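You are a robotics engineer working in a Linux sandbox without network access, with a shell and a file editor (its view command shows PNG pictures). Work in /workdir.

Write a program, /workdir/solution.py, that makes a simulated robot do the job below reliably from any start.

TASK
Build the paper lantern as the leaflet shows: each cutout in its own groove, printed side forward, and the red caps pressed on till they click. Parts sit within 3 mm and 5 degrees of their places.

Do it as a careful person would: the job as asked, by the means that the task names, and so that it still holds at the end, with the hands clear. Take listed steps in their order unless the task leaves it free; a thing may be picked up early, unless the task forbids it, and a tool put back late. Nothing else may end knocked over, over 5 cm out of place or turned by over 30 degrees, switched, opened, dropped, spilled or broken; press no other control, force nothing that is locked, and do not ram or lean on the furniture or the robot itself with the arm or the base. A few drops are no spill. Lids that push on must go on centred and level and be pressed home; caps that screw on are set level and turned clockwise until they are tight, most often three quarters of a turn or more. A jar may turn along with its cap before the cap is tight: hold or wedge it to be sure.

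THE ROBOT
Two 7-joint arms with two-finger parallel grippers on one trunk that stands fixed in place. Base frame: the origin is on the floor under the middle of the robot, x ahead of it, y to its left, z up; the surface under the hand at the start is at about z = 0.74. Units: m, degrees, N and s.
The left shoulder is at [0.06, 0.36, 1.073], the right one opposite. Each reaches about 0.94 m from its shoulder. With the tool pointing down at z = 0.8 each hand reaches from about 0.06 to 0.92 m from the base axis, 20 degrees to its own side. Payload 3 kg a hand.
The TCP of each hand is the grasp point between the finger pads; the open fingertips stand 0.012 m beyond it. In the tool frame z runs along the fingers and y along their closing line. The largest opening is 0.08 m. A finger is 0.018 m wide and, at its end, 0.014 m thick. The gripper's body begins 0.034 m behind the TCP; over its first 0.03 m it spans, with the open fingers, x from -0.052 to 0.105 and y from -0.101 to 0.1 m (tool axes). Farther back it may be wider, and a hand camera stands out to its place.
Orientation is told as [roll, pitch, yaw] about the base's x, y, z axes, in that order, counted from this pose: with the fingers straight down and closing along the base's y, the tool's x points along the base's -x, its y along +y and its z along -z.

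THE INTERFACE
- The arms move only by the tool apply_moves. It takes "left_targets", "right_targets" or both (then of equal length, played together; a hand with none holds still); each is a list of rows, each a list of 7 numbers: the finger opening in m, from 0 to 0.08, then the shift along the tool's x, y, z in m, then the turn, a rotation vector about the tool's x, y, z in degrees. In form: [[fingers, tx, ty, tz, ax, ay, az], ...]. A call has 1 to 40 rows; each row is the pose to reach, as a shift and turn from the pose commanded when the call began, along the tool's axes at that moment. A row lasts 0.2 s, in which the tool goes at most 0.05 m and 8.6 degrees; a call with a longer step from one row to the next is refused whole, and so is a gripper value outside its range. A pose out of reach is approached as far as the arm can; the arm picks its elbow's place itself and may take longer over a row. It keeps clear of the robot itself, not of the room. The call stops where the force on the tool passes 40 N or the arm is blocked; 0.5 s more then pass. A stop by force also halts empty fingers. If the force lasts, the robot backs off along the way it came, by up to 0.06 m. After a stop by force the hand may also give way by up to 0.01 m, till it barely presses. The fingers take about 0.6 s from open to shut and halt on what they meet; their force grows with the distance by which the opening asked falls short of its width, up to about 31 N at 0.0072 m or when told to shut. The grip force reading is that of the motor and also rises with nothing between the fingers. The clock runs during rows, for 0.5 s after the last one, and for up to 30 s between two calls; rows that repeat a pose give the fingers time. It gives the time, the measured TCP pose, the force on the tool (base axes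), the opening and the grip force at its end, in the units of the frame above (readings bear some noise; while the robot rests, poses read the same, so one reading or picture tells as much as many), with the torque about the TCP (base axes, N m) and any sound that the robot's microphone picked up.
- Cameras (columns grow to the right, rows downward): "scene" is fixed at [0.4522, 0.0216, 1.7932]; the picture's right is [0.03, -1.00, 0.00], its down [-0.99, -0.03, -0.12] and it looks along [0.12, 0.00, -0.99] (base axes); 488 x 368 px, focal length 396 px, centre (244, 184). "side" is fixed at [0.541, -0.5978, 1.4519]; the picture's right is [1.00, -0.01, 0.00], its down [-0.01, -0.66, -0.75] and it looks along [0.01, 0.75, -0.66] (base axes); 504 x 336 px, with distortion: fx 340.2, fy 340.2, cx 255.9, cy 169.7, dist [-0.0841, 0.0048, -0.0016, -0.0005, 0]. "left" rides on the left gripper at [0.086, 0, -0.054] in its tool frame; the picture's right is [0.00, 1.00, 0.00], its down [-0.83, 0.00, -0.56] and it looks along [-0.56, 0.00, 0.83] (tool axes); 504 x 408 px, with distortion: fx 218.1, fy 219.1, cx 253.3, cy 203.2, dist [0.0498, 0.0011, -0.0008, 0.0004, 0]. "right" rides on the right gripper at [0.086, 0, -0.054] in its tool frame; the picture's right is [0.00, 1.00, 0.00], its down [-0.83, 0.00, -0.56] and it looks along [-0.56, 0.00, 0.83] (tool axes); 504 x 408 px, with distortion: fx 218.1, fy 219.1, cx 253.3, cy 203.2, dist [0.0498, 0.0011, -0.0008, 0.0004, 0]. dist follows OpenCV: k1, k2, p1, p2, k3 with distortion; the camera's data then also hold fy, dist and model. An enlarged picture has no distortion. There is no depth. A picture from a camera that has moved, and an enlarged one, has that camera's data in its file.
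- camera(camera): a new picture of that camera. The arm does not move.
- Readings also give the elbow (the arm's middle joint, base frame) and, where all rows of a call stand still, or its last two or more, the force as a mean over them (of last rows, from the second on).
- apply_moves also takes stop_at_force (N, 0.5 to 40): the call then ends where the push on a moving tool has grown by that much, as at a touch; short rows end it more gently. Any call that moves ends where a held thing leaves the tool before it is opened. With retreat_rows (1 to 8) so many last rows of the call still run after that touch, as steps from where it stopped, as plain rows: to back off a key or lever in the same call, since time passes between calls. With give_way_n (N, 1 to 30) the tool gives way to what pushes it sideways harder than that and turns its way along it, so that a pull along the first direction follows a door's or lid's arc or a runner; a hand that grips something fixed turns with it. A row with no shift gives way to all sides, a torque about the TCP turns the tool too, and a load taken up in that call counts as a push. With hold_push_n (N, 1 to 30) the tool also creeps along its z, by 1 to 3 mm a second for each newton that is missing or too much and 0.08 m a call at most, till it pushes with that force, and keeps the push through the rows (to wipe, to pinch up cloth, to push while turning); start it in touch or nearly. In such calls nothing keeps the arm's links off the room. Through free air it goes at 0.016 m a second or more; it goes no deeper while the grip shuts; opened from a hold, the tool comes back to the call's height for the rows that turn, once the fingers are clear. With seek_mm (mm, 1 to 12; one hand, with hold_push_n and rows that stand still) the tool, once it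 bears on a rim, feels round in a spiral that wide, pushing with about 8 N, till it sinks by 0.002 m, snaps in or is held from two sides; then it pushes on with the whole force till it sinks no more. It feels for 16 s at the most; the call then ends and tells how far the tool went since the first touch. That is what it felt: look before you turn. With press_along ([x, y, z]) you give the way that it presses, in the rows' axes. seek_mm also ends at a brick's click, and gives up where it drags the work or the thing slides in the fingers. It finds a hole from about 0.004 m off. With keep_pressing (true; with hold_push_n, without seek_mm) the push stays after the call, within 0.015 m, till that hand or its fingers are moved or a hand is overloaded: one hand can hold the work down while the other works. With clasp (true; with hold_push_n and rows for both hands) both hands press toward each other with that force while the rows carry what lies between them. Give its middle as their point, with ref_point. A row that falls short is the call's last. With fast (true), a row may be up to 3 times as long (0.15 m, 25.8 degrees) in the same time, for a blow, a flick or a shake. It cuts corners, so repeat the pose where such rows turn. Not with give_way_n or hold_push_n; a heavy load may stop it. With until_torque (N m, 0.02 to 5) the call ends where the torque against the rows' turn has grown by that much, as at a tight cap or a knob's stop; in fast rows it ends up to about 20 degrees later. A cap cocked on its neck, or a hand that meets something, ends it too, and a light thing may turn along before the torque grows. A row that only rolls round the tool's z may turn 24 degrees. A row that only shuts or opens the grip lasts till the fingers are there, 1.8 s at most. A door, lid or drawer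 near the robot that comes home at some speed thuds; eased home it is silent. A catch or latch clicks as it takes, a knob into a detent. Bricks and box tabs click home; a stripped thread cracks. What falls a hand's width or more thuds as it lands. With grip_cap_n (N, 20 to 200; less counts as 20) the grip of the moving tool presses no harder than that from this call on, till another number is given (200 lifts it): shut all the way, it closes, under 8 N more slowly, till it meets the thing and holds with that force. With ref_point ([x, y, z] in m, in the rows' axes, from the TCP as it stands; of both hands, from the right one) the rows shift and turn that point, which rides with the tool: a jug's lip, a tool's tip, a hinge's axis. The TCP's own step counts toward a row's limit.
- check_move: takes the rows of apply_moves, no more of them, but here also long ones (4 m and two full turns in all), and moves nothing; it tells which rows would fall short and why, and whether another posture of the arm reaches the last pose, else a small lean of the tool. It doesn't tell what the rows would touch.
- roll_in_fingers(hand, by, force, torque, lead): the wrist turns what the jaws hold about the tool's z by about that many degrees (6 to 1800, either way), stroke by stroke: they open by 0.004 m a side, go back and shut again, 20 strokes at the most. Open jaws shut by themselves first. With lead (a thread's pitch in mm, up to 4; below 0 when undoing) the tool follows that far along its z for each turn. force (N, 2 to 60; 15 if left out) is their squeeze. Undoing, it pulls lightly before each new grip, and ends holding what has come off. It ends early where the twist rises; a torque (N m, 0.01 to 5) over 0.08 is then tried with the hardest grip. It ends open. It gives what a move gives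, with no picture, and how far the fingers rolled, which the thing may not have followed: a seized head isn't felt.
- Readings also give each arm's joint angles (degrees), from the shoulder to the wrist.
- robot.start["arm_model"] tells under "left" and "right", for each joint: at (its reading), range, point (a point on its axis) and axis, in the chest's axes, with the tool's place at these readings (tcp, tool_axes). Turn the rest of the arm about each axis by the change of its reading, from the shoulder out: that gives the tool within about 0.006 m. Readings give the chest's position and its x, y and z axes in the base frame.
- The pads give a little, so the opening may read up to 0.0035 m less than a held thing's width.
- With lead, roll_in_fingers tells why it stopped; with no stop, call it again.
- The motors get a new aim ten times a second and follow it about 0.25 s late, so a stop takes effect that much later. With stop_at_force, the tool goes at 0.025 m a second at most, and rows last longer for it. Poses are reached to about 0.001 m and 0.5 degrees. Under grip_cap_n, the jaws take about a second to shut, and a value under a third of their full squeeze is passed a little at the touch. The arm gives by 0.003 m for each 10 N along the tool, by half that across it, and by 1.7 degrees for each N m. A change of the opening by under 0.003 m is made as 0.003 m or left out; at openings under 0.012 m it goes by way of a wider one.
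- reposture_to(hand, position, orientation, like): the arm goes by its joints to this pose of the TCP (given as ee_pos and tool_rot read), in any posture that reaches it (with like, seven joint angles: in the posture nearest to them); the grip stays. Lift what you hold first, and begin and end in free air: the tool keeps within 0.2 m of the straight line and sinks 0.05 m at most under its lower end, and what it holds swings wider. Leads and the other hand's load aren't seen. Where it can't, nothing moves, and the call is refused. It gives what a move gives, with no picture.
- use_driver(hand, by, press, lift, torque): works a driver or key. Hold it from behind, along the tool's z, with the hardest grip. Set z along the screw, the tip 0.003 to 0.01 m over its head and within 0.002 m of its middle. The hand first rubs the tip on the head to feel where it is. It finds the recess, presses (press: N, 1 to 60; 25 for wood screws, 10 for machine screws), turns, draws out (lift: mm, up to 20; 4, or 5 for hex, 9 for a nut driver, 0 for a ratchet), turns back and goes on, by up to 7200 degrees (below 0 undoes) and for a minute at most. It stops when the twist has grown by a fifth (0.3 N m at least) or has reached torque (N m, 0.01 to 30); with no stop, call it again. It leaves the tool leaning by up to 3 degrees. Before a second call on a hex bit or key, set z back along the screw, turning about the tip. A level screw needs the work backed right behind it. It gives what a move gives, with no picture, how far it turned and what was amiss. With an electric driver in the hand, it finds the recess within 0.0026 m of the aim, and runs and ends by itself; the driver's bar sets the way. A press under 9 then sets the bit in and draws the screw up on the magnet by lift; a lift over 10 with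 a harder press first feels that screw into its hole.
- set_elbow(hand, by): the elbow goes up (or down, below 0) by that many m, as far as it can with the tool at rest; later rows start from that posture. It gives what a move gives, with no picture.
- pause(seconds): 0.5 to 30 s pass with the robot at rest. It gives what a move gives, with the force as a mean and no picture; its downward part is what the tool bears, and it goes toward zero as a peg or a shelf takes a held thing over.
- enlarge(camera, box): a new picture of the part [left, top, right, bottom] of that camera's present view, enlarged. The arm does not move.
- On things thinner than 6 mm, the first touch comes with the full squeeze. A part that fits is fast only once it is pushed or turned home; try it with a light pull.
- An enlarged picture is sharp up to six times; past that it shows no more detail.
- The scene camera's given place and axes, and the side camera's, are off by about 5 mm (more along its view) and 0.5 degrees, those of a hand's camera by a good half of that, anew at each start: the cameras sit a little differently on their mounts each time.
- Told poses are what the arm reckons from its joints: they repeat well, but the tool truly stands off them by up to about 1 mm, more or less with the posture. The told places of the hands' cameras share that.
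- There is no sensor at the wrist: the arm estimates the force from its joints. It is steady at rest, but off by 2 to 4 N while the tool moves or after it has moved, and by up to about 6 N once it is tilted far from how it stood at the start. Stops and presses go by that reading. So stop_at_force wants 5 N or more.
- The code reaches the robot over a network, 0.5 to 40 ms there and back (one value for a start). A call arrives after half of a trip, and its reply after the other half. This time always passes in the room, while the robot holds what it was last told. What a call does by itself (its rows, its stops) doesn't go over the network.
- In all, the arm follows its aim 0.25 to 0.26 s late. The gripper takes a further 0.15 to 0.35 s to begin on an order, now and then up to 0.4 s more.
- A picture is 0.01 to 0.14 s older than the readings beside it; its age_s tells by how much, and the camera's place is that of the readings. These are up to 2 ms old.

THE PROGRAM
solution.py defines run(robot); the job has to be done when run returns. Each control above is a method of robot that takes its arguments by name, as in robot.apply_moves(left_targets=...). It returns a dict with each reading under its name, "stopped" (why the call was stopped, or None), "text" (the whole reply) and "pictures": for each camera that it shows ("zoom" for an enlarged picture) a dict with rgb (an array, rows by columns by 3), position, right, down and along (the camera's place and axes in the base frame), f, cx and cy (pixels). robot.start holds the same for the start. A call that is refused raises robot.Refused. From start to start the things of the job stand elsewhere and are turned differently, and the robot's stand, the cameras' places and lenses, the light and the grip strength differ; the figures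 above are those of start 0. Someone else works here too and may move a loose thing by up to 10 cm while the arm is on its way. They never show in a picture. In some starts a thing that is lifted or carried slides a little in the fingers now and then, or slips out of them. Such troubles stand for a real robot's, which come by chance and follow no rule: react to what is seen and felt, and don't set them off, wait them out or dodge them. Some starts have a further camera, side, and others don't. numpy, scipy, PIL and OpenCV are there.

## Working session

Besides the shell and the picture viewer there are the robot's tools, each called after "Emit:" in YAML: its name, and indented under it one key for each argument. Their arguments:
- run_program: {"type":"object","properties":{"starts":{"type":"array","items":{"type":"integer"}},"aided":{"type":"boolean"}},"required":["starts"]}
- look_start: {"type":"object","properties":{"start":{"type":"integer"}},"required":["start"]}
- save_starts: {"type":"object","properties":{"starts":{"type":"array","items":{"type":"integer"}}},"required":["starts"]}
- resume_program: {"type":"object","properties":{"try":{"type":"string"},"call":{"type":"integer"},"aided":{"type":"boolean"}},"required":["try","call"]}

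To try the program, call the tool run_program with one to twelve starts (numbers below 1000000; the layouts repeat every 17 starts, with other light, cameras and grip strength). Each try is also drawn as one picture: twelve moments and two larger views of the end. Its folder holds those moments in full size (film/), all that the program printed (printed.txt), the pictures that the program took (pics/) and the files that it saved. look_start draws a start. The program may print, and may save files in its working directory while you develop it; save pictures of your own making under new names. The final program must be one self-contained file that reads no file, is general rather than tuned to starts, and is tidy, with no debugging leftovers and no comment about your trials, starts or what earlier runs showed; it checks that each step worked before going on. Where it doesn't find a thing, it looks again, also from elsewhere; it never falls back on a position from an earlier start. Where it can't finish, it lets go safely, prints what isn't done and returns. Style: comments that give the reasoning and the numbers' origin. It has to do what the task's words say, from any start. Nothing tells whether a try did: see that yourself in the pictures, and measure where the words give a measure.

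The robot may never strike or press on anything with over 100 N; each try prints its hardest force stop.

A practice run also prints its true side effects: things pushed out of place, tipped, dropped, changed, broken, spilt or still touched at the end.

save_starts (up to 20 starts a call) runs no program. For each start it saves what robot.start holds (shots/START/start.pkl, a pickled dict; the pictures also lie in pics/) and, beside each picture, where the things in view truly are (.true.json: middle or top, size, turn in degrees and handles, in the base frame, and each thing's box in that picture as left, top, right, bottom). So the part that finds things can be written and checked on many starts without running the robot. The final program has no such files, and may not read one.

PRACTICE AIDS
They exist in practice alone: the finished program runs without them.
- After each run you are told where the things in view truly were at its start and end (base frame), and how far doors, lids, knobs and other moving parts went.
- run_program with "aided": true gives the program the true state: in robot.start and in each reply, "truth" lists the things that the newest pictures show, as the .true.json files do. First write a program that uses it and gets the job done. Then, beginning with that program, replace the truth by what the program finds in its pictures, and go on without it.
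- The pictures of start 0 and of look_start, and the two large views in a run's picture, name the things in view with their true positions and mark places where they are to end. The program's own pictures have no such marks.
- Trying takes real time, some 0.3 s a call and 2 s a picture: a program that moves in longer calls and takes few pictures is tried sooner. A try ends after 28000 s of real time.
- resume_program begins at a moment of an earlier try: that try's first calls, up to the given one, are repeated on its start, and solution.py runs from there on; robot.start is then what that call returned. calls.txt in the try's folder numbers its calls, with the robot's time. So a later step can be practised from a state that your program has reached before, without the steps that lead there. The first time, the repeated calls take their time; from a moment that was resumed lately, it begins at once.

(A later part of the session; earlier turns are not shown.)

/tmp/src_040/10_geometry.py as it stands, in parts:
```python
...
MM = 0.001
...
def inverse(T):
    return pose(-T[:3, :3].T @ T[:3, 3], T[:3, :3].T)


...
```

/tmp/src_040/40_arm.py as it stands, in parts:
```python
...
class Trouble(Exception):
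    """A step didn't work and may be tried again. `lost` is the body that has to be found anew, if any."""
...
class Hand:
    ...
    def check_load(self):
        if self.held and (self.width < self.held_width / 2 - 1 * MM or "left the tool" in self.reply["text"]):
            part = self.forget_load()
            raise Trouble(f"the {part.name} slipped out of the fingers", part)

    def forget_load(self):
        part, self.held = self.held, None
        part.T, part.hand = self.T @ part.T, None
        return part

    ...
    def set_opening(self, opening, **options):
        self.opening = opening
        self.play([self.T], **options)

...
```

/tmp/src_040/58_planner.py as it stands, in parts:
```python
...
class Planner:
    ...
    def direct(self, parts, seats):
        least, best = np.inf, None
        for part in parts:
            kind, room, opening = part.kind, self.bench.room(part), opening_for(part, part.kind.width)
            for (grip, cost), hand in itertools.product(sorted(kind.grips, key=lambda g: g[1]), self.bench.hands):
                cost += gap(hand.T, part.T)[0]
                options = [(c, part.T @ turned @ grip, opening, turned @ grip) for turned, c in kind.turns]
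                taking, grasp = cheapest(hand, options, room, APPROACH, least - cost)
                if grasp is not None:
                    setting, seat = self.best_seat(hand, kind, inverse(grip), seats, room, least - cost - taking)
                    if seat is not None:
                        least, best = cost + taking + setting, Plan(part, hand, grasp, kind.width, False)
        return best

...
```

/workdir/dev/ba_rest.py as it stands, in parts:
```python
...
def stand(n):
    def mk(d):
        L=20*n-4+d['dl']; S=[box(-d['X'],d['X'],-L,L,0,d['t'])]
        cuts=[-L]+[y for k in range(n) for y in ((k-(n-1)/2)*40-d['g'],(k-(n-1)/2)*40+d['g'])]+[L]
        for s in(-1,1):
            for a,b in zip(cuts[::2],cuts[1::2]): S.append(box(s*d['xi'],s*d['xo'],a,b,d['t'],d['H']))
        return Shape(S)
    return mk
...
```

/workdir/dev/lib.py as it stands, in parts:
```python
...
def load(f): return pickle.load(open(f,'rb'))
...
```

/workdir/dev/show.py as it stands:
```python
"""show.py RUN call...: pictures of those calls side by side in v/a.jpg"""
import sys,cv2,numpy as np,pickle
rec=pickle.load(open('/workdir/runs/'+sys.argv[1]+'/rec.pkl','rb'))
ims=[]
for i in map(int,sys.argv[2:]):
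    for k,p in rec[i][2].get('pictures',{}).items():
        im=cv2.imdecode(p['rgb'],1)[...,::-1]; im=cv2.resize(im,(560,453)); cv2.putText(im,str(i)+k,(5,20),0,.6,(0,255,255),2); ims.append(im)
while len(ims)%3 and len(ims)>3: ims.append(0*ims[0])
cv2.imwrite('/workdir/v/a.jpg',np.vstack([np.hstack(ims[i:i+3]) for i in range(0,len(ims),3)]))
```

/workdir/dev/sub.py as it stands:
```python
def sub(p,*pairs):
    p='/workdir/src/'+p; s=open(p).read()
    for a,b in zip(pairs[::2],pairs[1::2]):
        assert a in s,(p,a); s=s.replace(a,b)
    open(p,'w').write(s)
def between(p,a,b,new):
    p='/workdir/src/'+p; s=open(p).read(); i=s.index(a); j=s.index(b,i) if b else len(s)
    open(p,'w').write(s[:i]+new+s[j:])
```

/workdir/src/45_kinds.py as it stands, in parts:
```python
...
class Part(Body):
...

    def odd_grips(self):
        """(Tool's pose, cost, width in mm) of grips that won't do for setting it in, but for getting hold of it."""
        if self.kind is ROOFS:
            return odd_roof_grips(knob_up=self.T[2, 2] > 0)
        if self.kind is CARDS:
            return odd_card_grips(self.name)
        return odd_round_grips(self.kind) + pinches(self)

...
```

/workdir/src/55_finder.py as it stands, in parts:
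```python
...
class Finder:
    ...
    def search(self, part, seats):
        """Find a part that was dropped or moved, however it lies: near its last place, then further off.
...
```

View /workdir/v/a.jpg

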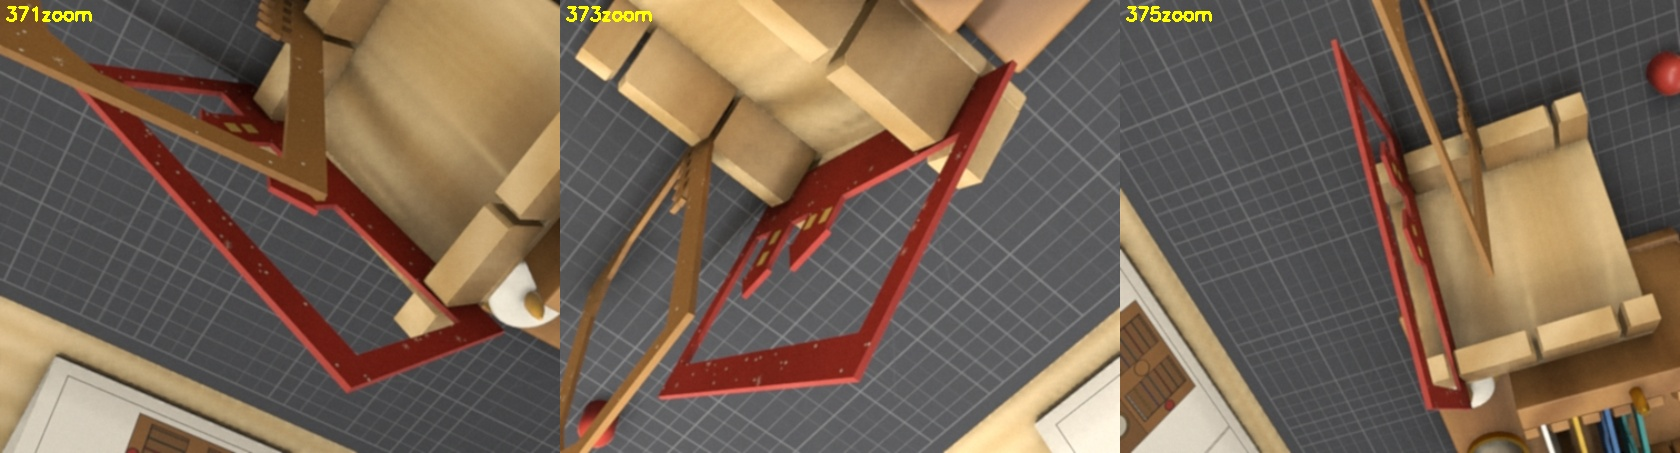

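```bash
cd /workdir && awk '$1>=349 && $1<=361' runs/042_start0/log.txt | cut -c1-200; awk '$1>=205 && $1<=218' runs/042_start0/log.txt | grep -E "fit|plan|DROP|truth" | cut -c1-170;  python dev/show.py 042_start0 353 355 365; python - <<'E'
import pickle
rec=pickle.load(open('/workdir/runs/042_start0/rec.pkl','rb'))
for i in range(350,364):
    t=[(t['name'][:7],t['centre'],t['yaw'],t['tilt']) for t in rec[i][2].get('truth',[]) if 'village' in t['name'] or 'stand' in t['name'] and t['centre'][1]<0.1 or 'gate' in t['name']]
    if t: print(i,rec[i][0],t)
E
```

```text
350 617.6   fit [349, 350] frame 0.93/742 moved [-0.1 -0.0 0.1][-0.0 -0.1 -0.0] at [614.8 119.9 747.6] -90.0 tilt 0.1
350 617.6   fit [349] forest 0.99/162 moved [-0.2 0.0 0.1][0.0 -0.0 -0.2] at [614.7 120.1 761.8] -89.8 tilt 0.2
350 617.6 seated forest True cpu 0.5
350 617.6 INSTALLED forest
350 617.6 plan village right grasp [15.0 3.9 93.9] lean 2 width 2.06 odd False tool tilt 2 cpu 0.3
350 617.6 take 
351 620.7     repos l 1 [0.0 0.0 0.0 0.0] {'hand': 'left', 'position': [0.35, 0.41009999999999996, 1.1028], 'orientation': [0.0, 0.0, 0.0], 'like': [0.0, -50.0, 0.0, 155.0, 0.0, 75.0, 0.0]} -> [349.7 
352 624.5     apply r 16 [22.1 -431.1 293.1 165.9]  -> [779.9 -115.7 937.1] F [-1.1 -0.9 -0.7] w 23.2 g 0 
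353 624.5   fit [353] stand 0.92/199 moved [-0.2 0.1 0.5][0.0 0.2 -0.1] at [736.3 -100.0 748.5] -90.0 tilt 0.2
353 624.5   fit [353] village 0.94/112 moved [-0.1 -0.0 -0.4][0.1 -0.1 0.1] at [776.3 -99.9 754.1] -89.9 tilt 0.1
354 627.5     apply r 4 [22.1 -1.1 -2.0 49.3] {'stop_at_force': 8.0} -> [780.0 -114.8 887.6] F [-0.2 -0.9 -0.9] w 23.2 g 0 
355 627.5   fit [355] village 0.93/112 moved [-0.1 0.1 -0.9][0.3 -0.1 0.1] at [776.4 -99.9 753.7] -89.9 tilt 0.1
355 627.5   fit [353, 355] village 0.93/224 moved [-0.1 0.1 -0.8][0.3 -0.1 0.1] at [776.4 -99.9 753.8] -89.9 tilt 0.1
355 627.5 close_on 
356 628.4     apply r 1 [22.1 -0.0 -0.3 15.2]  -> [780.2 -114.5 872.5] F [-1.8 -2.4 0.9] w 23.2 g 0 
357 630.3     apply r 3 [22.1 -0.0 0.2 25.0] {'stop_at_force': 8.0} -> [778.6 -114.6 847.8] F [-1.8 -0.8 -0.3] w 23.2 g 0 
358 631.4     apply r 1 [0.0 0.0 0.0 0.0]  -> [778.5 -114.6 847.8] F [-1.2 -0.2 -0.3] w 1.4 g 31 
359 633.5     apply r 7 [0.0 -1.3 6.4 -158.2]  -> [778.9 -114.5 1005.7] F [-1.2 -2.0 -0.9] w 1.4 g 31 
359 633.5 set_in right 
360 635.0     apply r 5 [13.4 -137.5 113.1 5.1]  -> [666.0 23.3 1006.1] F [0.2 -2.7 -0.4] w 13.6 g 0 
361 636.1     apply r 1 [0.0 0.0 0.0 0.0]  -> [665.9 24.0 1006.2] F [0.2 -1.3 -1.2] w 0.0 g 21 
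361 636.1 DROPPED village row 2
206 365.8   fit [205, 206] frame 0.92/874 moved [0.1 0.2 0.2][0.0 0.0 -0.0] at [614.5 120.1 747.8] -90.0 tilt 0.1
206 365.8   fit [205] star 1.00/159 moved [-0.3 0.2 0.1][0.0 -0.1 0.1] at [644.3 119.4 762.0] -89.9 tilt 0.1
206 365.8 plan mountain left grasp [-15.0 -2.0 94.0] lean 1 width 2.06 odd False tool tilt 1 cpu 0.3
208 369.0   fit [208] stand 0.94/144 moved [0.0 0.0 -0.4][0.1 -0.1 -0.0] at [736.2 -100.2 748.0] -89.9 tilt 0.2
208 369.0   fit [208] mountain 0.93/115 moved [0.4 0.1 -0.5][0.1 -0.1 0.0] at [696.3 -100.7 753.4] -89.9 tilt 0.3
210 372.1   fit [210] mountain 0.95/110 moved [0.1 -0.3 -0.4][-0.3 0.1 -0.0] at [695.9 -100.4 753.6] -90.0 tilt 0.1
210 372.1   fit [208, 210] mountain 0.93/226 moved [0.2 -0.3 -0.4][-0.2 0.1 -0.0] at [696.0 -100.5 753.5] -89.9 tilt 0.1
216 380.6 DROPPED mountain row 2
217 380.6    truth [('mountain cutout', [0.565, -0.038, 0.749], -18.0, 90)]
350 enlarge [('gate cu', [0.735, -0.1, 0.806], -90.0, 0), ('village', [0.775, -0.1, 0.806], -90.0, 0), ('card st', [0.735, -0.1, 0.764], -90.0, 0)]
351 reposture_to [('gate cu', [0.735, -0.1, 0.806], -90.0, 0), ('village', [0.775, -0.1, 0.806], -90.0, 0)]
352 apply_moves [('gate cu', [0.735, -0.1, 0.806], -90.0, 0), ('village', [0.775, -0.1, 0.806], -90.0, 0), ('card st', [0.735, -0.1, 0.764], -90.0, 0)]
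353 enlarge [('gate cu', [0.735, -0.1, 0.806], -90.0, 0), ('village', [0.775, -0.1, 0.806], -90.0, 0), ('card st', [0.735, -0.1, 0.764], -90.0, 0)]
354 apply_moves [('gate cu', [0.735, -0.1, 0.806], -90.0, 0), ('village', [0.775, -0.1, 0.806], -90.0, 0), ('card st', [0.735, -0.1, 0.764], -90.0, 0)]
355 enlarge [('gate cu', [0.735, -0.1, 0.806], -90.0, 0), ('village', [0.775, -0.1, 0.806], -90.0, 0), ('card st', [0.735, -0.1, 0.764], -90.0, 0)]
356 apply_moves [('gate cu', [0.735, -0.1, 0.806], -90.0, 0), ('village', [0.775, -0.1, 0.806], -90.0, 0), ('card st', [0.735, -0.1, 0.764], -90.0, 0)]
357 apply_moves [('gate cu', [0.735, -0.1, 0.806], -90.0, 0), ('village', [0.775, -0.1, 0.806], -90.0, 0), ('card st', [0.735, -0.1, 0.764], -90.0, 0)]
358 apply_moves [('gate cu', [0.735, -0.1, 0.806], -90.0, 0), ('village', [0.777, -0.1, 0.806], -90.0, 2), ('card st', [0.735, -0.1, 0.764], -90.0, 0)]
359 apply_moves [('gate cu', [0.735, -0.1, 0.963], -90.0, 2), ('village', [0.778, -0.1, 0.964], -90.0, 2), ('card st', [0.737, -0.1, 0.921], -90.0, 1)]
360 apply_moves [('gate cu', [0.657, -0.116, 0.823], -176.0, 90), ('village', [0.691, -0.055, 0.837], -90.0, 44), ('card st', [0.651, -0.022, 0.804], -90.0, 49)]
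361 apply_moves [('gate cu', [0.657, -0.116, 0.823], -176.0, 90), ('village', [0.691, -0.055, 0.837], -90.0, 44), ('card st', [0.651, -0.022, 0.804], -90.0, 49)]
362 camera [('gate cu', [0.657, -0.116, 0.823], -176.0, 90), ('village', [0.691, -0.055, 0.837], -90.0, 44), ('card st', [0.651, -0.022, 0.804], -90.0, 49)]
363 apply_moves [('gate cu', [0.657, -0.116, 0.823], -176.0, 90), ('village', [0.691, -0.055, 0.837], -90.0, 44), ('card st', [0.651, -0.022, 0.804], -90.0, 49)]
```

View /workdir/v/a.jpg

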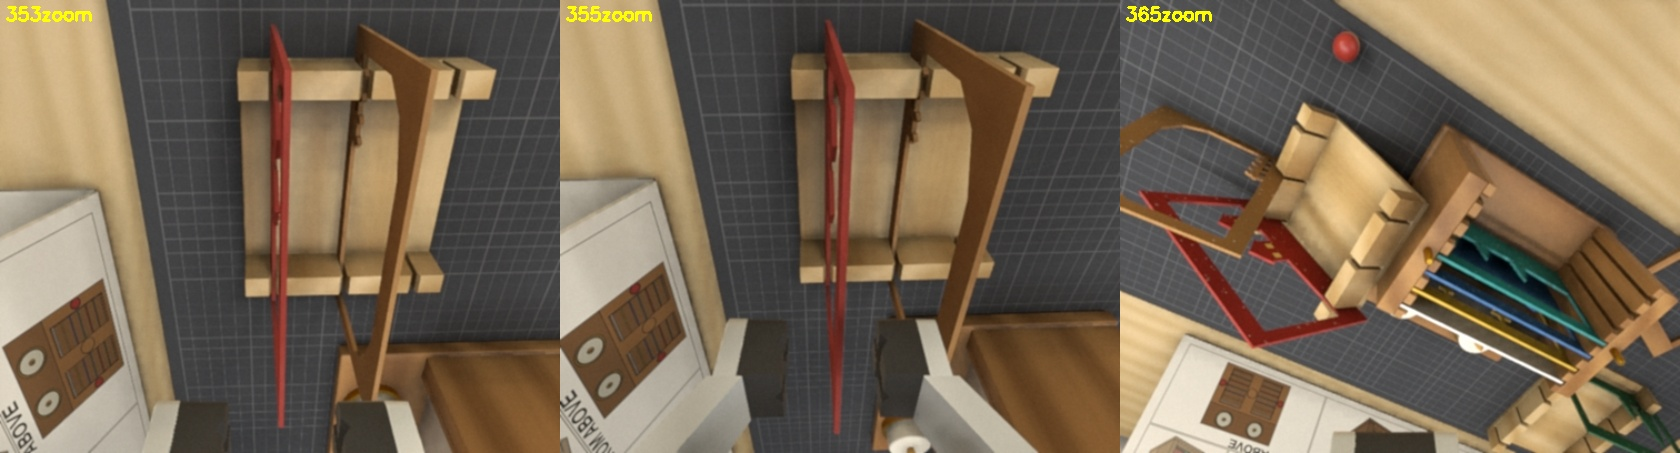

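```bash
cd /workdir && python - <<'E'
import glob,re,collections
C=collections.defaultdict(collections.Counter)
for f in sorted(glob.glob('/workdir/runs/*/log.txt')):
    run=f.split('/')[-2]
    if int(run[:3])<33: continue
    L=open(f).read().splitlines(); seen=set()
    for i,l in enumerate(L):
        m=re.search(r'plan (\w+) (\w+) grasp \[(\S+) (\S+) (\S+)\].*odd False tool tilt (\d+)',l)
        if m and m[1] not in('tealight','roof','cap') and m[1] not in seen:
            seen.add(m[1]); y=float(m[4])
            C[int(run[:3])>=41,m[1]][round(y)]+=1
for k in sorted(C): print(k,dict(C[k]))
E
grep -h -E "plan (village|diffuser|forest|gate|fir|star|mountain)" runs/042_*/log.txt | grep "odd False" | cut -c1-100 | head -50 | awk '{print $4,$5,$7,$8,$9,$11}' | sort | uniq -c
```

```text
(False, 'diffuser') {-2: 30, -4: 15}
(False, 'fir') {0: 44, -2: 1}
(False, 'forest') {0: 44}
(False, 'gate') {0: 45}
(False, 'mountain') {0: 45}
(False, 'star') {0: 44}
(False, 'village') {0: 42, -4: 2, 2: 1}
(True, 'diffuser') {-2: 5, -4: 1}
(True, 'fir') {0: 3}
(True, 'forest') {0: 5}
(True, 'gate') {0: 3}
(True, 'mountain') {-2: 4, -4: 2}
(True, 'star') {0: 6}
(True, 'village') {4: 2, 0: 1, 2: 1}
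      4 diffuser left [-15.0 -2.0 94.0] 1
      1 diffuser left [-15.0 -3.9 93.9] 2
      1 diffuser left [15.0 -2.0 94.0] 1
      2 fir left [-15.0 0.0 94.0] 0
      6 forest left [-15.0 0.0 94.0] 0
      1 forest left [15.0 -0.0 94.0] 0
      1 gate right [15.0 -0.0 94.0] 0
      1 gate right [55.0 -0.0 96.6] 24
      1 mountain left [-15.0 -2.0 94.0] 1
      1 mountain right [-15.0 -2.0 94.0] 1
      1 mountain right [-15.0 -2.0 95.1] 8
      1 mountain right [15.0 -0.0 94.0] 0
      1 mountain right [15.0 -2.0 94.0] 1
      2 mountain right [15.0 -3.9 93.9] 2
      6 star left [-15.0 0.0 94.0] 0
      1 star left [15.0 -0.0 94.0] 0
      1 star right [-15.0 4.0 96.5] 24
      1 village left [15.0 -0.0 94.0] 0
      1 village right [-15.0 3.9 93.9] 2
      2 village right [15.0 -0.0 94.0] 0
     13 village right [15.0 -2.0 94.0] 1
      1 village right [15.0 3.9 93.9] 2
```

```bash
cd /workdir && python - <<'E'
exec(open('dev/sub.py').read())
sub('45_kinds.py',
'''    def odd_grips(self):
''','''    def turns(self):
        """Those of its kind. But a card that is rocked away from its stand's middle jams, and lifts the stand."""
        inward = inverse(self.slot)[1, 3] if self.stand else 0
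        return [(T, cost) for T, cost in self.kind.turns if T[2, 2] > 1 - 1e-9 or T[1, 2] * inward > 1e-4]

    def odd_grips(self):
''')
sub('58_planner.py','for turned, c in kind.turns]','for turned, c in part.turns()]')
E
python dev/sumry.py 042_start1 | awk '$1<=300' | cut -c1-175 | head -50
```

```text
 68 116.8 DROPPED tealight row 6
 69 116.8    truth [('tealight', [0.653, 0.055, 0.782], -98.0, 0), ('tealight', [0.527, -0.322, 0.767], 3.0, 0)]
146 328.1  -> [828.6 -558.4 974.3] F [1.0 -1.9 -1.1] w 7.5 g 41 right hand out of reach, approached as far as the arm can: row 1
148 346.4  -> [828.6 -558.4 974.2] F [1.1 -2.1 -1.2] w 7.5 g 41 right hand out of reach, approached as far as the arm can: row 1
163 375.4 TROUBLE the tealight can't be found
197 454.3  -> [826.2 -551.7 998.6] F [1.1 -2.8 -0.6] w 7.5 g 41 right hand out of reach, approached as far as the arm can: row 1
224 565.5  -> [532.4 -319.2 925.5] F [1.3 -1.9 -0.6] w 51.0 g 0 heard: thud
247 596.1 INSTALLED tealight
247 596.1 TROUBLE neither hand can get hold of the tealight
253 613.0  -> [804.6 -569.6 1069.1] F [0.5 -1.4 -1.0] w 46.0 g 0 right hand out of reach, approached as far as the arm can: row 1
255 617.7  -> [804.6 -569.7 1069.1] F [0.4 -1.5 -1.0] w 46.0 g 0 right hand out of reach, approached as far as the arm can: row 1
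267 655.8  -> [805.0 -567.4 1068.9] F [0.1 -2.7 0.1] w 46.0 g 0 right hand out of reach, approached as far as the arm can: row 1
269 661.0  -> [805.0 -567.3 1068.9] F [0.2 -2.8 0.0] w 46.0 g 0 right hand out of reach, approached as far as the arm can: row 1
275 669.3 TROUBLE the tealight couldn't be built in
275 669.3 GAVE UP tealight
297 725.8 INSTALLED diffuser
```

```bash
cd /workdir && awk '$1>=60 && $1<=250' runs/042_start1/log.txt | grep -E "hunt|TROUBLE|plan|find_again|seated|take|set_in|heard|examine|stopped|set_down" | cut -c1-190; awk '$1>=66 && $1<=72' runs/042_start1/log.txt | cut -c1-180;  python - <<'E'
import pickle
rec=pickle.load(open('/workdir/runs/042_start1/rec.pkl','rb'))
last=None
for i in range(60,280):
    t=[(t['name'][-5:],t['centre'],t['yaw'],t['tilt']) for t in rec[i][2].get('truth',[]) if 'tealight' in t['name'] and t['centre'][2]<0.8 and abs(t['centre'][0]-0.527)>0.002 or 'lantern frame' in t['name']]
    t=sorted(t)
    if t and not set(map(str,t))<=set(map(str,last or [])): print(i,rec[i][0],t); last=t+(last or [])
E
```

```text
 63 109.8 set_in right 
 69 116.8 TROUBLE the tealight slipped out of the fingers
 69 116.8 find_again tealight 
 73 120.1 seated tealight False cpu 0.4
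 81 135.7   hunt [75, 78, 81] tealight [616 112 866]93 [596 148 818]86 [578 171 789]81 cpu 4.7
 88 153.1   hunt [83, 86, 88] tealight [567 174 730]47 [561 140 740]10 [619 208 812]96 cpu 5.6
 97 179.0   hunt [91, 94, 97] tealight [741 -323 888]124 [768 -330 840]124 [725 -96 850]122 cpu 4.4
 97 179.0 examine tealight
105 200.9   hunt [91, 94, 97, 102, 105] tealight [946 -531 785]161 [696 -184 801]89 [708 -209 752]106 cpu 7.4
111 216.5   hunt [107, 109, 111] tealight [952 -532 780]170 [572 81 780]0 [652 57 780]0 cpu 3.4
118 247.1   hunt [113, 115, 118] tealight [691 -174 743]22 [689 -243 810]87 [731 -151 765]38 cpu 4.7
125 269.5   hunt [120, 122, 125] tealight [710 -153 738]58 [692 -207 723]103 [750 -238 736]47 cpu 5.2
125 269.5 examine tealight
127 283.0 examine tealight
129 284.4 examine tealight
133 293.1 examine tealight
140 305.4   hunt [91, 94, 97, 102, 105, 137, 140] tealight [263 -188 851]134 [961 -541 763]159 [244 -189 796]137 cpu 11.7
147 328.1   hunt [142, 144, 147] tealight [949 -553 821]101 [956 -533 771]176 [531 -235 768]0 cpu 4.6
147 328.1 examine tealight
151 352.0 examine tealight
155 360.0 examine tealight
163 375.4 TROUBLE the tealight can't be found
163 375.4 find_again tealight 
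166 379.1 seated tealight False cpu 0.5
173 394.7   hunt [168, 170, 173] tealight [620 96 886]96 [601 141 818]87 [610 171 741]7 cpu 4.4
181 412.7   hunt [175, 179, 181] tealight [615 217 726]33 [585 216 712]112 [650 208 728]55 cpu 5.3
191 438.9   hunt [185, 188, 191] tealight [735 -316 897]126 [766 -316 845]122 [957 -534 789]91 cpu 4.7
198 454.3   hunt [193, 195, 198] tealight [960 -533 767]162 [916 -492 776]62 [1056 -535 751]174 cpu 4.3
204 484.8   hunt [185, 188, 191, 201, 204] tealight [956 -533 790]93 [694 -185 805]96 [916 -504 742]123 cpu 7.2
210 499.7   hunt [206, 208, 210] tealight [959 -534 768]168 [1062 -538 747]157 [1089 -509 746]129 cpu 4.2
217 529.6   hunt [212, 214, 217] tealight [690 -191 745]16 [694 -150 756]50 [693 -244 812]93 cpu 4.8
223 547.9   hunt [219, 221, 223] tealight [948 -534 780]173 [933 -505 713]78 [904 -451 751]120 cpu 4.3
223 547.9 plan tealight right grasp [0.0 0.0 21.6] lean 8 width 36.9 odd False tool tilt 8 cpu 0.7
223 547.9 take 
224 565.5     apply r 12 [50.9 28.2 374.1 27.3]  -> [532.4 -319.2 925.5] F [1.3 -1.9 -0.6] w 51.0 g 0 heard: thud
231 577.7 set_in right 
242 591.8     apply r 3 [0.0 -2.1 0.0 13.9] {'stop_at_force': 8.0} -> [653.1 57.3 784.9] F [0.2 -2.9 0.7] w 35.1 g 41 stopped in row 3 (right hand): touch
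247 596.1 seated tealight True cpu 0.5
247 596.1 TROUBLE neither hand can get hold of the tealight
247 596.1 find_again tealight 
 66 112.5   fit [65, 66] frame 0.97/726 moved [-0.6 -0.2 0.1][-0.1 0.0 -0.2] at [586.7 -15.7 747.3] -16.9 tilt 0.1
 66 112.5   fit [66] tealight 0.89/57 moved [0.7 0.1 0.1][0.3 -0.7 -0.0] at [0.7 0.1 0.1] -0.0 tilt 179.2
 67 115.3     apply r 9 [47.1 -19.1 -1.3 137.2]  -> [652.6 56.9 794.5] F [-0.5 -1.4 -0.6] w 47.1 g 0 
 68 116.8     apply r 1 [0.0 0.0 0.0 0.0]  -> [652.9 57.4 796.1] F [-0.9 -1.8 2.4] w 7.5 g 41 
 68 116.8 DROPPED tealight row 6
 69 116.8    truth [('battery tealight', [0.653, 0.055, 0.782], -98.0, 0), ('battery tealight', [0.527, -0.322, 0.767], 3.0, 0)]
 69 116.8 TROUBLE the tealight slipped out of the fingers
 69 116.8 find_again tealight 
 70 118.7     apply r 6 [0.0 19.0 0.0 -127.2]  -> [653.3 56.8 923.2] F [0.5 -1.3 -1.7] w 7.5 g 41 
 71 120.1     apply r 4 [0.0 24.4 0.7 -26.2]  -> [646.5 37.3 952.4] F [0.9 -1.9 0.2] w 7.5 g 41 
60 apply_moves [('frame', [0.595, 0.012, 0.815], -17.0, 0), ('light', [0.532, -0.236, 0.767], -143.0, 0)]
62 apply_moves [('frame', [0.595, 0.012, 0.815], -17.0, 0), ('light', [0.532, -0.236, 0.768], -143.0, 0)]
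67 apply_moves [('frame', [0.595, 0.012, 0.815], -17.0, 0), ('light', [0.652, 0.055, 0.781], -101.0, 0)]
68 apply_moves [('frame', [0.595, 0.012, 0.815], -17.0, 0), ('light', [0.653, 0.055, 0.782], -98.0, 0)]
224 apply_moves [('frame', [0.595, 0.012, 0.815], -17.0, 0), ('light', [0.783, -0.446, 0.759], -125.0, 0)]
235 apply_moves [('frame', [0.595, 0.012, 0.815], -17.0, 0), ('light', [0.652, 0.056, 0.791], 62.0, 1), ('light', [0.783, -0.446, 0.759], -125.0, 0)]
238 apply_moves [('frame', [0.595, 0.012, 0.815], -17.0, 0), ('light', [0.653, 0.057, 0.793], 62.0, 1), ('light', [0.783, -0.446, 0.759], -125.0, 0)]
241 apply_moves [('frame', [0.595, 0.012, 0.815], -17.0, 0), ('light', [0.653, 0.057, 0.792], 62.0, 1), ('light', [0.783, -0.446, 0.759], -125.0, 0)]
242 apply_moves [('frame', [0.595, 0.012, 0.815], -17.0, 0), ('light', [0.653, 0.057, 0.782], 62.0, 1), ('light', [0.783, -0.446, 0.759], -125.0, 0)]
243 apply_moves [('frame', [0.595, 0.012, 0.815], -17.0, 0), ('light', [0.653, 0.057, 0.781], 62.0, 0), ('light', [0.783, -0.446, 0.759], -125.0, 0)]
```

```bash
cd /workdir && python - <<'E'
exec(open('dev/sub.py').read())
sub('40_arm.py',
'''            part = self.forget_load()
            raise Trouble(f"the {part.name} slipped''','''            part = self.forget_load()
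            self.set_opening(self.held_width + 12 * MM)    # the fingers may have shut on some tip of it
            raise Trouble(f"the {part.name} slipped''')
E
cat > dev/tr.py <<'E'
"""tr.py RUN a b word...: how the true poses of those things change between two calls"""
import sys,pickle
rec=pickle.load(open('/workdir/runs/'+sys.argv[1]+'/rec.pkl','rb')); last={}
for i in range(int(sys.argv[2]),min(len(rec),int(sys.argv[3]))):
    out=[]
    for t in rec[i][2].get('truth',[]):
        if any(w in t['name'] for w in sys.argv[4:]):
            v=([round(c*1000) for c in t['centre']],t['yaw'],t['tilt'])
            if v not in last.setdefault(t['name'],[])[-(2 if t['name'].endswith(('light','cap','stand')) else 1):]: out.append((t['name'].split()[0],*v)); last[t['name']].append(v)
    if out: print(i,rec[i][0][:5],*out)
E
awk '$1>=505 && $1<=560' runs/042_start1/log.txt | grep -E "hunt|TROUBLE|plan|find_again|seated|take|set_in|heard|examine|stopped|set_down|way_out|show" | cut -c1-190; python dev/tr.py 042_start1 500 600 forest 'lantern frame' mountain | head -30
```

```text
510 1028.6     apply l 15 [13.3 -1.2 -0.0 71.8]  -> [570.2 -16.8 925.5] F [-2.8 0.9 4.0] w 13.5 g 0 stops so far: 1, the hardest at 42 N | stopped in row 15 (left hand): the force on the too
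512 1029.7 TROUBLE the forest slipped out of the fingers
512 1029.7 find_again forest 
516 1033.8 seated forest False cpu 0.4
523 1045.0   hunt [518, 520, 523] forest [583 -43 909]91 [598 -5 831]113 [634 -109 794]121 cpu 5.2
529 1060.6   hunt [525, 527, 529] forest [553 8 907]73 [612 -24 860]115 [713 331 834]37 cpu 5.4
535 1076.3   hunt [531, 533, 535] forest [576 25 792]153 [535 -185 853]127 [733 -184 754]114 cpu 5.5
541 1092.1   hunt [537, 539, 541] forest [678 -88 759]48 [601 -151 767]71 [631 -85 848]90 cpu 5.1
549 1112.3   hunt [543, 546, 549] forest [781 34 661]78 [654 63 670]53 [729 -190 664]101 cpu 4.7
555 1130.5   hunt [543, 546, 549, 552, 555] forest [708 70 713]142 [688 138 789]91 [794 113 652]163 cpu 7.6
500 enlar ('lantern', [595, 12, 815], -17.0, 0) ('forest', [591, -16, 967], -17.0, 4) ('mountain', [591, -2, 814], -17.0, 0)
501 apply ('forest', [591, -19, 945], -17.0, 6) ('mountain', [591, -1, 814], -17.0, 0)
502 apply ('forest', [591, -18, 966], -17.0, 5) ('mountain', [591, -2, 814], -17.0, 0)
503 apply ('forest', [591, -16, 967], -17.0, 6)
506 apply ('forest', [590, -16, 927], -17.0, 6)
509 apply ('forest', [590, -16, 926], -17.0, 6)
510 apply ('forest', [595, -22, 905], -17.0, 28) ('mountain', [592, -2, 814], -17.0, 0)
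513 apply ('forest', [595, -22, 949], -17.0, 27)
514 apply ('forest', [589, -11, 963], 43.0, 24)
516 enlar ('forest', [589, -11, 963], 43.0, 23)
517 apply ('forest', [521, -8, 1047], -10.0, 23)
519 apply ('forest', [566, 42, 1046], -70.0, 23)
521 repos ('forest', [373, 412, 1079], 0.0, 23)
522 apply ('forest', [374, 411, 1080], 0.0, 23)
545 apply ('forest', [662, 360, 1081], 0.0, 3)
547 repos ('forest', [373, 411, 1078], 0.0, 20)
548 apply ('forest', [372, 411, 1078], 0.0, 20)
550 repos ('forest', [372, 410, 1078], 0.0, 20)
551 apply ('forest', [700, 98, 1082], 0.0, 2)
553 repos ('forest', [372, 411, 1078], 0.0, 20)
554 apply ('forest', [372, 410, 1078], 0.0, 20)
556 repos ('forest', [372, 410, 1078], 0.0, 19)
557 apply ('forest', [657, 132, 975], 10.0, 19)
558 enlar ('forest', [657, 132, 975], 10.0, 20)
559 apply ('forest', [668, 163, 975], -50.0, 20)
561 apply ('forest', [668, 113, 974], 50.0, 20)
563 apply ('forest', [737, 449, 1083], 0.0, 2)
565 repos ('forest', [369, 410, 1075], 0.0, 13)
569 apply ('forest', [477, 250, 1080], 0.0, 4)
571 repos ('forest', [368, 410, 1075], 0.0, 13)
```

```bash
cd /workdir && awk '$1>=427 && $1<=462' runs/042_start1/log.txt | cut -c1-185 | grep -v "frame 0.9"; python dev/tr.py 042_start1 427 462 forest 'lantern frame' mountain stand| head -30
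```

```text
427 937.0   fit [426] mountain 0.99/145 moved [0.0 0.2 0.1][0.1 -0.0 0.0] at [592.3 -1.7 761.5] -16.9 tilt 0.1
427 937.0 seated mountain True cpu 0.5
427 937.0 INSTALLED mountain
427 937.0 plan forest left grasp [-15.0 0.0 94.0] lean 0 width 2.06 odd False tool tilt 0 cpu 0.0
427 937.0 take 
428 940.3     repos r 1 [0.0 0.0 0.0 0.0] {'hand': 'right', 'position': [0.3499, -0.4099, 1.103], 'orientation': [0.0, 0.0, 0.0], 'like': [0.0, -50.0, 0.0, 155.0, 0.0, 75.0, 0.0]} -> [3
429 943.6     apply l 14 [22.1 -421.1 -154.1 165.9]  -> [770.8 256.0 937.1] F [-2.3 1.4 -0.6] w 22.1 g 0 
430 943.6   fit [430] stand 0.88/242 moved [0.1 -0.2 -0.4][-0.0 -0.1 -0.0] at [750.7 240.3 747.8] -90.2 tilt 0.2
430 943.6   fit [430] forest 0.88/115 moved [0.1 -0.4 -0.2][-0.2 0.1 0.1] at [770.3 240.2 753.5] -90.1 tilt 2.0
431 946.8     apply l 4 [22.1 -1.5 0.3 49.5] {'stop_at_force': 8.0} -> [771.1 254.1 887.6] F [-2.7 1.4 -0.3] w 22.1 g 0 
432 946.8   fit [432] forest 0.82/111 moved [0.1 -0.6 -0.3][-0.4 0.1 0.1] at [770.1 240.2 753.5] -90.1 tilt 2.0
432 946.8   fit [430, 432] forest 0.84/225 moved [0.1 -0.6 -0.1][-0.4 0.1 0.1] at [770.0 240.2 753.6] -90.1 tilt 2.0
432 946.8 close_on 
433 947.8     apply l 1 [22.1 0.1 -0.1 14.8]  -> [770.9 254.6 872.8] F [-1.2 2.0 0.4] w 22.1 g 0 
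434 949.7     apply l 3 [22.1 -0.1 0.0 25.0] {'stop_at_force': 8.0} -> [771.2 255.0 848.3] F [-1.8 1.3 0.5] w 22.1 g 0 
435 950.9     apply l 1 [0.0 0.0 0.0 0.0]  -> [771.2 255.0 848.2] F [-1.8 1.0 0.3] w 1.3 g 41 
436 952.8     apply l 7 [0.0 -0.4 -0.3 -158.6]  -> [770.7 254.5 1005.7] F [-0.5 1.8 -0.6] w 1.3 g 41 
436 952.8 set_in left 
437 955.8     apply l 12 [0.0 -266.9 -197.7 0.2]  -> [573.2 -13.3 1006.2] F [-1.6 1.5 -1.5] w 1.3 g 41 
437 955.8       off seat [1.8 -0.6 150.2][0.5 -0.1 -0.3]
439 955.8   fit [438, 439] frame 0.85/810 moved [-0.3 -0.0 0.0][0.1 0.0 -0.2] at [586.7 -15.4 747.5] -17.1 tilt 0.0
439 955.8   fit [439] corners 1.00/6 moved [0.1 -0.0 0.1][-0.0 0.1 0.0] at [-15.9 -0.0 94.2] 180.0 tilt 0.0
440 957.9     apply l 3 [0.0 1.9 0.8 39.6] {'stop_at_force': 8.0} -> [572.6 -14.3 990.3] F [-1.8 -0.8 1.2] w 1.3 g 40 stopped in row 1 (left hand): touch
440 957.9       off seat [2.8 -3.3 134.8][-0.6 -0.9 0.1]
440 957.9 TROUBLE something is in the way above the forest's place
440 957.9 set_in left 
441 958.8     apply l 1 [0.0 -0.3 -0.2 -16.8]  -> [572.7 -12.6 1006.4] F [-1.2 0.8 -0.4] w 1.3 g 41 
441 958.8       off seat [1.3 -0.1 150.7][0.3 -0.2 0.4]
442 959.9     apply l 3 [0.0 1.2 1.8 0.7]  -> [572.0 -10.5 1005.4] F [-1.1 1.0 -0.6] w 1.3 g 41 
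442 959.9       off seat [-0.7 0.9 149.6][-0.1 0.2 -0.1]
444 959.9   fit [443, 444] frame 0.82/832 moved [-0.0 -0.3 0.0][-0.0 -0.0 0.0] at [586.6 -15.6 747.5] -17.1 tilt 0.0
444 959.9   fit [444] corners 1.00/6 moved [0.5 0.0 -0.1][-0.0 -0.1 -0.0] at [-16.3 0.0 94.4] -180.0 tilt 0.1
445 962.0     apply l 3 [0.0 0.1 0.1 39.1] {'stop_at_force': 8.0} -> [572.1 -12.3 991.8] F [-1.3 0.4 3.2] w 1.3 g 41 stopped in row 1 (left hand): touch
445 962.0       off seat [1.9 -2.1 136.1][-0.6 -0.7 -0.3]
445 962.0 TROUBLE something is in the way above the forest's place
445 962.0 set_in left 
446 962.8     apply l 1 [0.0 -0.2 -0.2 -15.4]  -> [572.8 -10.4 1005.3] F [-1.2 1.2 -0.8] w 1.3 g 41 
446 962.8       off seat [1.1 0.8 149.4][-0.1 -0.1 -0.1]
447 963.9     apply l 3 [0.0 0.8 -1.1 -1.1]  -> [571.7 -12.1 1006.9] F [-0.6 1.0 -0.4] w 1.3 g 42 
447 963.9       off seat [0.5 -1.1 151.0][-0.1 -0.1 -0.2]
449 963.9   fit [448, 449] frame 0.85/749 moved [-0.3 -0.1 -0.1][0.0 0.0 -0.0] at [586.5 -15.2 747.4] -17.1 tilt 0.1
449 963.9   fit [449] corners 1.00/6 moved [1.0 0.0 -0.4][0.0 -0.3 -0.0] at [-16.9 0.0 94.7] -180.0 tilt 0.3
450 965.9     apply l 3 [0.0 0.9 0.2 39.4] {'stop_at_force': 8.0} -> [571.1 -12.2 991.8] F [-2.1 -1.0 2.2] w 1.3 g 41 stopped in row 1 (left hand): touch
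450 965.9       off seat [1.0 -1.6 135.7][-0.4 -0.7 -0.3]
450 965.9 TROUBLE something is in the way above the forest's place
450 965.9 set_in left 
451 966.7     apply l 1 [0.0 -0.1 -0.1 -15.9]  -> [570.9 -11.9 1006.6] F [-1.6 1.4 -2.0] w 1.3 g 41 
451 966.7       off seat [0.1 -0.5 150.3][-0.0 -0.3 0.3]
452 967.8     apply l 3 [0.0 -0.3 0.8 0.4]  -> [571.5 -11.0 1006.5] F [-1.8 0.4 -0.4] w 1.3 g 41 
452 967.8       off seat [-0.8 0.5 150.0][0.1 0.4 -0.2]
454 967.8   fit [453, 454] frame 0.83/831 moved [0.1 -0.1 0.0][-0.0 -0.0 0.0] at [586.6 -15.3 747.4] -17.1 tilt 0.1
454 967.8   fit [454] corners 1.00/6 moved [1.3 0.0 -0.5][0.0 -0.4 -0.0] at [-17.1 0.0 94.9] -180.0 tilt 0.5
455 969.9     apply l 3 [0.0 -1.1 -0.1 39.5] {'stop_at_force': 8.0} -> [572.2 -12.5 990.4] F [-1.5 0.5 1.2] w 1.3 g 40 stopped in row 1 (left hand): touch
455 969.9       off seat [1.7 -1.6 134.2][-0.4 -0.5 -0.7]
455 969.9 TROUBLE something is in the way above the forest's place
455 969.9 set_in left 
456 970.8     apply l 1 [0.0 -0.0 -0.1 -17.0]  -> [571.7 -10.8 1006.5] F [-0.7 1.4 0.5] w 1.3 g 41 
456 970.8       off seat [-0.4 0.2 150.1][-0.3 0.2 -0.2]
457 972.0     apply l 3 [0.0 0.5 0.2 0.2]  -> [571.4 -11.1 1006.3] F [-0.7 1.9 0.2] w 1.3 g 41 
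457 972.0       off seat [-0.1 0.4 150.0][-0.0 -0.1 -0.2]
459 972.0   fit [458, 459] frame 0.86/759 moved [0.0 -0.2 0.1][-0.0 0.0 0.0] at [586.7 -15.0 747.5] -17.1 tilt 0.1
459 972.0   fit [459] corners 0.50/6 moved [-0.3 0.0 -0.2][-0.0 -0.1 0.0] at [-15.5 0.0 94.5] 180.0 tilt 0.1
459 972.0 show_card left
460 974.3     apply l 7 [0.0 165.3 22.6 -72.6]  -> [420.6 59.0 1079.9] F [-2.3 1.8 -0.4] w 1.3 g 41 
461 978.2     apply r 17 [80.0 -70.0 210.0 -44.8]  -> [420.5 -199.9 1148.5] F [-0.2 -3.4 0.4] w 80.1 g 0 
462 979.4     set_e r 1 [0.0 0.0 0.0 0.0] {'hand': 'right', 'by': 0.3} -> [420.2 -199.9 1148.6] F [0.2 -2.6 -0.3] w 80.1 g 0 right hand out of reach, approached as far as the arm can: r
427 enlar ('lantern', [595, 12, 815], -17.0, 0) ('forest', [772, 240, 806], -90.0, 2) ('mountain', [591, -2, 814], -17.0, 0) ('card', [729, -200, 764], -90.0, 0) ('card', [751, 240, 764], -90.0, 0)
435 apply ('forest', [771, 240, 806], -90.0, 0)
436 apply ('forest', [771, 239, 964], -90.0, 0)
437 apply ('forest', [588, -17, 964], -17.0, 0)
440 apply ('forest', [588, -21, 949], -17.0, 3) ('mountain', [591, -1, 814], -17.0, 1)
441 apply ('forest', [588, -17, 964], -16.0, 0) ('mountain', [591, -2, 814], -17.0, 0)
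442 apply ('forest', [587, -15, 963], -17.0, 0)
445 apply ('forest', [587, -19, 950], -17.0, 3) ('mountain', [591, -1, 814], -17.0, 1)
446 apply ('forest', [588, -15, 963], -17.0, 1) ('mountain', [591, -2, 814], -17.0, 0)
447 apply ('forest', [587, -17, 965], -17.0, 0)
450 apply ('forest', [586, -19, 950], -17.0, 3) ('mountain', [591, -1, 814], -17.0, 1)
451 apply ('forest', [586, -16, 965], -17.0, 1) ('mountain', [591, -2, 814], -17.0, 0)
452 apply ('forest', [586, -15, 965], -17.0, 0)
455 apply ('forest', [587, -19, 949], -18.0, 2) ('mountain', [591, -1, 814], -17.0, 1)
456 apply ('forest', [587, -16, 965], -17.0, 1) ('mountain', [591, -2, 814], -17.0, 0)
459 enlar ('forest', [587, -15, 965], -17.0, 1)
460 apply ('forest', [437, 59, 1038], 0.0, 1)
```

```bash
cd /workdir && python dev/show.py 042_start1 425 438 439; python dev/tr.py 042_start1 250 445 cap tealight star | cut -c1-200 | tail -32
```

```text
250 apply ('star', [733, 240, 806], -90.0, 2) ('battery', [783, -446, 759], -125.0, 0) ('battery', [653, 57, 781], 62.0, 0) ('pin', [600, -265, 758], -164.0, 0) ('pin', [648, -261, 758], -103.0, 0)
304 apply ('star', [731, 240, 806], -90.0, 0)
305 apply ('star', [731, 240, 964], -90.0, 0)
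306 apply ('star', [696, 173, 807], -119.0, 90)
336 apply ('star', [713, 202, 808], -99.0, 87)
378 apply ('star', [713, 199, 809], -98.0, 85)
379 apply ('star', [713, 200, 868], -98.0, 85)
380 apply ('star', [713, 200, 973], -98.0, 85)
381 apply ('star', [703, 178, 987], -114.0, 85)
382 apply ('star', [690, 156, 994], 141.0, 83)
383 apply ('star', [678, 133, 992], 92.0, 75)
384 apply ('star', [665, 113, 986], 76.0, 66)
385 apply ('star', [652, 93, 977], 63.0, 54)
386 apply ('star', [639, 73, 967], 48.0, 41)
387 apply ('star', [625, 53, 964], 31.0, 28)
388 apply ('star', [612, 35, 966], 10.0, 15)
389 apply ('star', [599, 17, 966], -11.0, 3)
390 apply ('star', [595, 13, 965], -17.0, 0)
393 apply ('star', [596, 13, 924], -17.0, 0)
397 apply ('star', [595, 13, 837], -17.0, 0)
398 apply ('star', [596, 13, 814], -17.0, 0)
```

View /workdir/v/a.jpg

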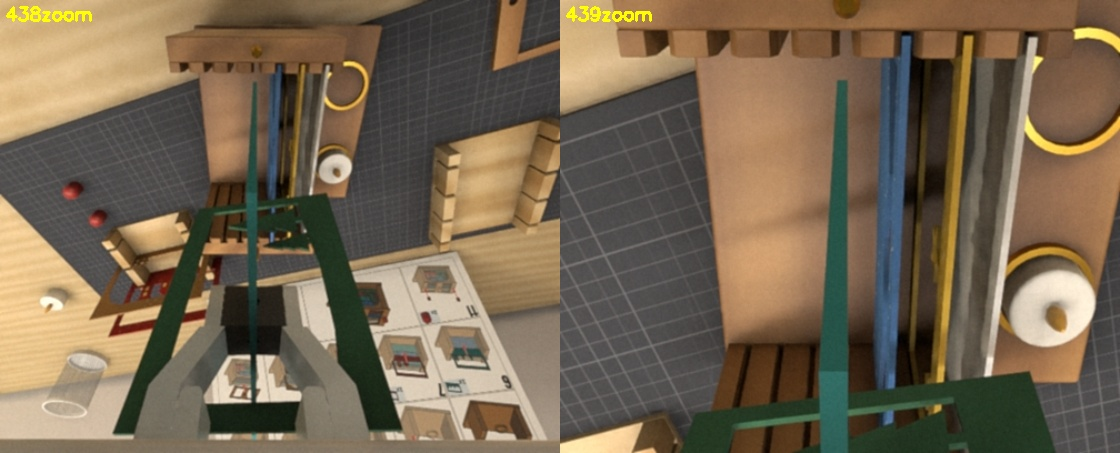

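```bash
cd /workdir && awk '$1>=428 && $1<=475' runs/042_start2/log.txt | grep -E "hunt|TROUBLE|plan|find_again|seated|take|set_in|heard|examine|stopped|set_down|way_out|show|corners|close_on| w 1\.[0-9] " | cut -c1-170; awk '$1>=436 && $1<=475' runs/042_start2/log.txt | grep -E "fit.*village" | sort -k1,1n -s | awk '{k=$1; match($0,/[01]\.[0-9][0-9]\//); s=substr($0,RSTART,4); if(s>b[k]){b[k]=s;l[k]=$0}} END{for(k in l)print l[k]}' | sort -n | cut -c1-170; python dev/tr.py 042_start2 428 475 village 'lantern frame' | head -30
```

```text
428 825.6   fit [428] corners 0.83/6 moved [0.4 -0.0 0.1][-0.0 0.1 0.0] at [-15.0 -0.0 93.9] 180.0 tilt 0.0
429 826.8     apply r 2 [0.0 0.1 -0.0 0.9]  -> [588.1 50.7 965.4] F [-0.8 -0.5 -1.0] w 1.4 g 28 
430 828.9     apply r 12 [13.4 0.5 -0.3 57.6]  -> [590.2 51.4 937.7] F [2.4 1.7 3.2] w 0.0 g 22 stopped in row 8 (right hand): the held thing left the tool
432 829.6 TROUBLE the village slipped out of the fingers
432 829.6 find_again village 
436 833.2 TROUBLE the frame isn't where it was
436 833.2 find_again frame 
437 838.0     apply r 20 [0.0 190.8 278.4 -112.5]  -> [641.0 -279.3 1098.1] F [-1.4 1.1 -1.9] w 0.0 g 22 heard: thud
448 858.1 plan village left grasp [15.0 -0.0 94.0] lean 0 width 2.06 odd False tool tilt 0 cpu 0.0
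448 858.1 take 
450 863.0 close_on 
453 866.6 way_out [0.00 0.00 1.00] cpu 0.0
455 870.2 set_in left 
458 871.4   fit [458] corners 0.00/6 moved [-0.1 0.0 0.0][-0.0 -0.0 -0.0] at [-14.4 -0.0 93.6] 0.0 tilt 0.1
458 871.4 show_card left
462 880.2 TROUBLE the village can't be made out in the fingers
462 880.2 set_in left 
466 886.1   fit [466] corners 0.17/6 moved [0.2 -0.0 0.2][0.0 -0.1 0.0] at [-14.1 0.0 93.4] -0.0 tilt 0.2
466 886.1 show_card left
470 894.9 TROUBLE the village can't be made out in the fingers
470 894.9 set_in left 
474 900.8   fit [474] corners 0.50/6 moved [-0.2 0.0 0.3][-0.0 -0.2 -0.0] at [-14.5 -0.0 93.3] 0.0 tilt 0.3
474 900.8 show_card left
462 880.2   fit [462] village 0.22/139 moved [-1.1 -0.0 -0.8][-0.0 0.9 -0.0] at [429.6 60.8 1097.9] 179.8 tilt 175.0
470 894.9   fit [470] village 0.41/139 moved [0.0 -0.2 -0.3][0.0 0.2 0.0] at [414.3 60.4 1098.7] 179.8 tilt 177.7
428 enlar ('lantern', [543, 64, 815], 92.0, 0) ('village', [587, 65, 924], 91.0, 1)
430 apply ('village', [589, 66, 920], 91.0, 11)
431 apply ('village', [588, 66, 920], 91.0, 12)
433 apply ('village', [574, 63, 946], 94.0, 32)
434 apply ('village', [587, 55, 957], 138.0, 26)
435 enlar ('village', [586, 55, 957], 138.0, 26)
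437 apply ('village', [653, -281, 1062], 18.0, 13)
438 apply ('village', [651, -331, 1077], -2.0, 20)
439 enlar ('village', [651, -332, 1077], -2.0, 20)
440 repos ('village', [357, -416, 1069], -2.0, 15)
441 apply ('village', [355, -416, 1069], -2.0, 19)
443 repos ('village', [356, -415, 1069], -2.0, 18)
444 apply ('village', [622, -51, 1075], -1.0, 20)
446 repos ('village', [357, -416, 1068], -2.0, 19)
447 apply ('village', [357, -415, 1068], -2.0, 20)
448 enlar ('village', [357, -415, 1068], -2.0, 19)
449 apply ('village', [357, -415, 1068], -2.0, 20)
450 apply ('village', [358, -415, 1068], -2.0, 18)
452 apply ('village', [357, -415, 1068], -2.0, 20)
453 apply ('village', [358, -415, 1068], -2.0, 18)
455 apply ('village', [358, -415, 1068], -2.0, 19)
456 apply ('village', [358, -415, 1068], -2.0, 18)
460 apply ('village', [467, -188, 1118], 86.0, 9)
461 set_e ('village', [467, -187, 1118], 86.0, 9)
463 repos ('village', [359, -456, 1068], 4.0, 19)
464 apply ('village', [357, -456, 1069], 4.0, 22)
465 enlar ('village', [357, -456, 1069], 4.0, 21)
466 enlar ('village', [358, -456, 1069], 4.0, 21)
467 apply ('village', [359, -456, 1068], 4.0, 19)
468 apply ('village', [465, -185, 1116], 91.0, 9)
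```

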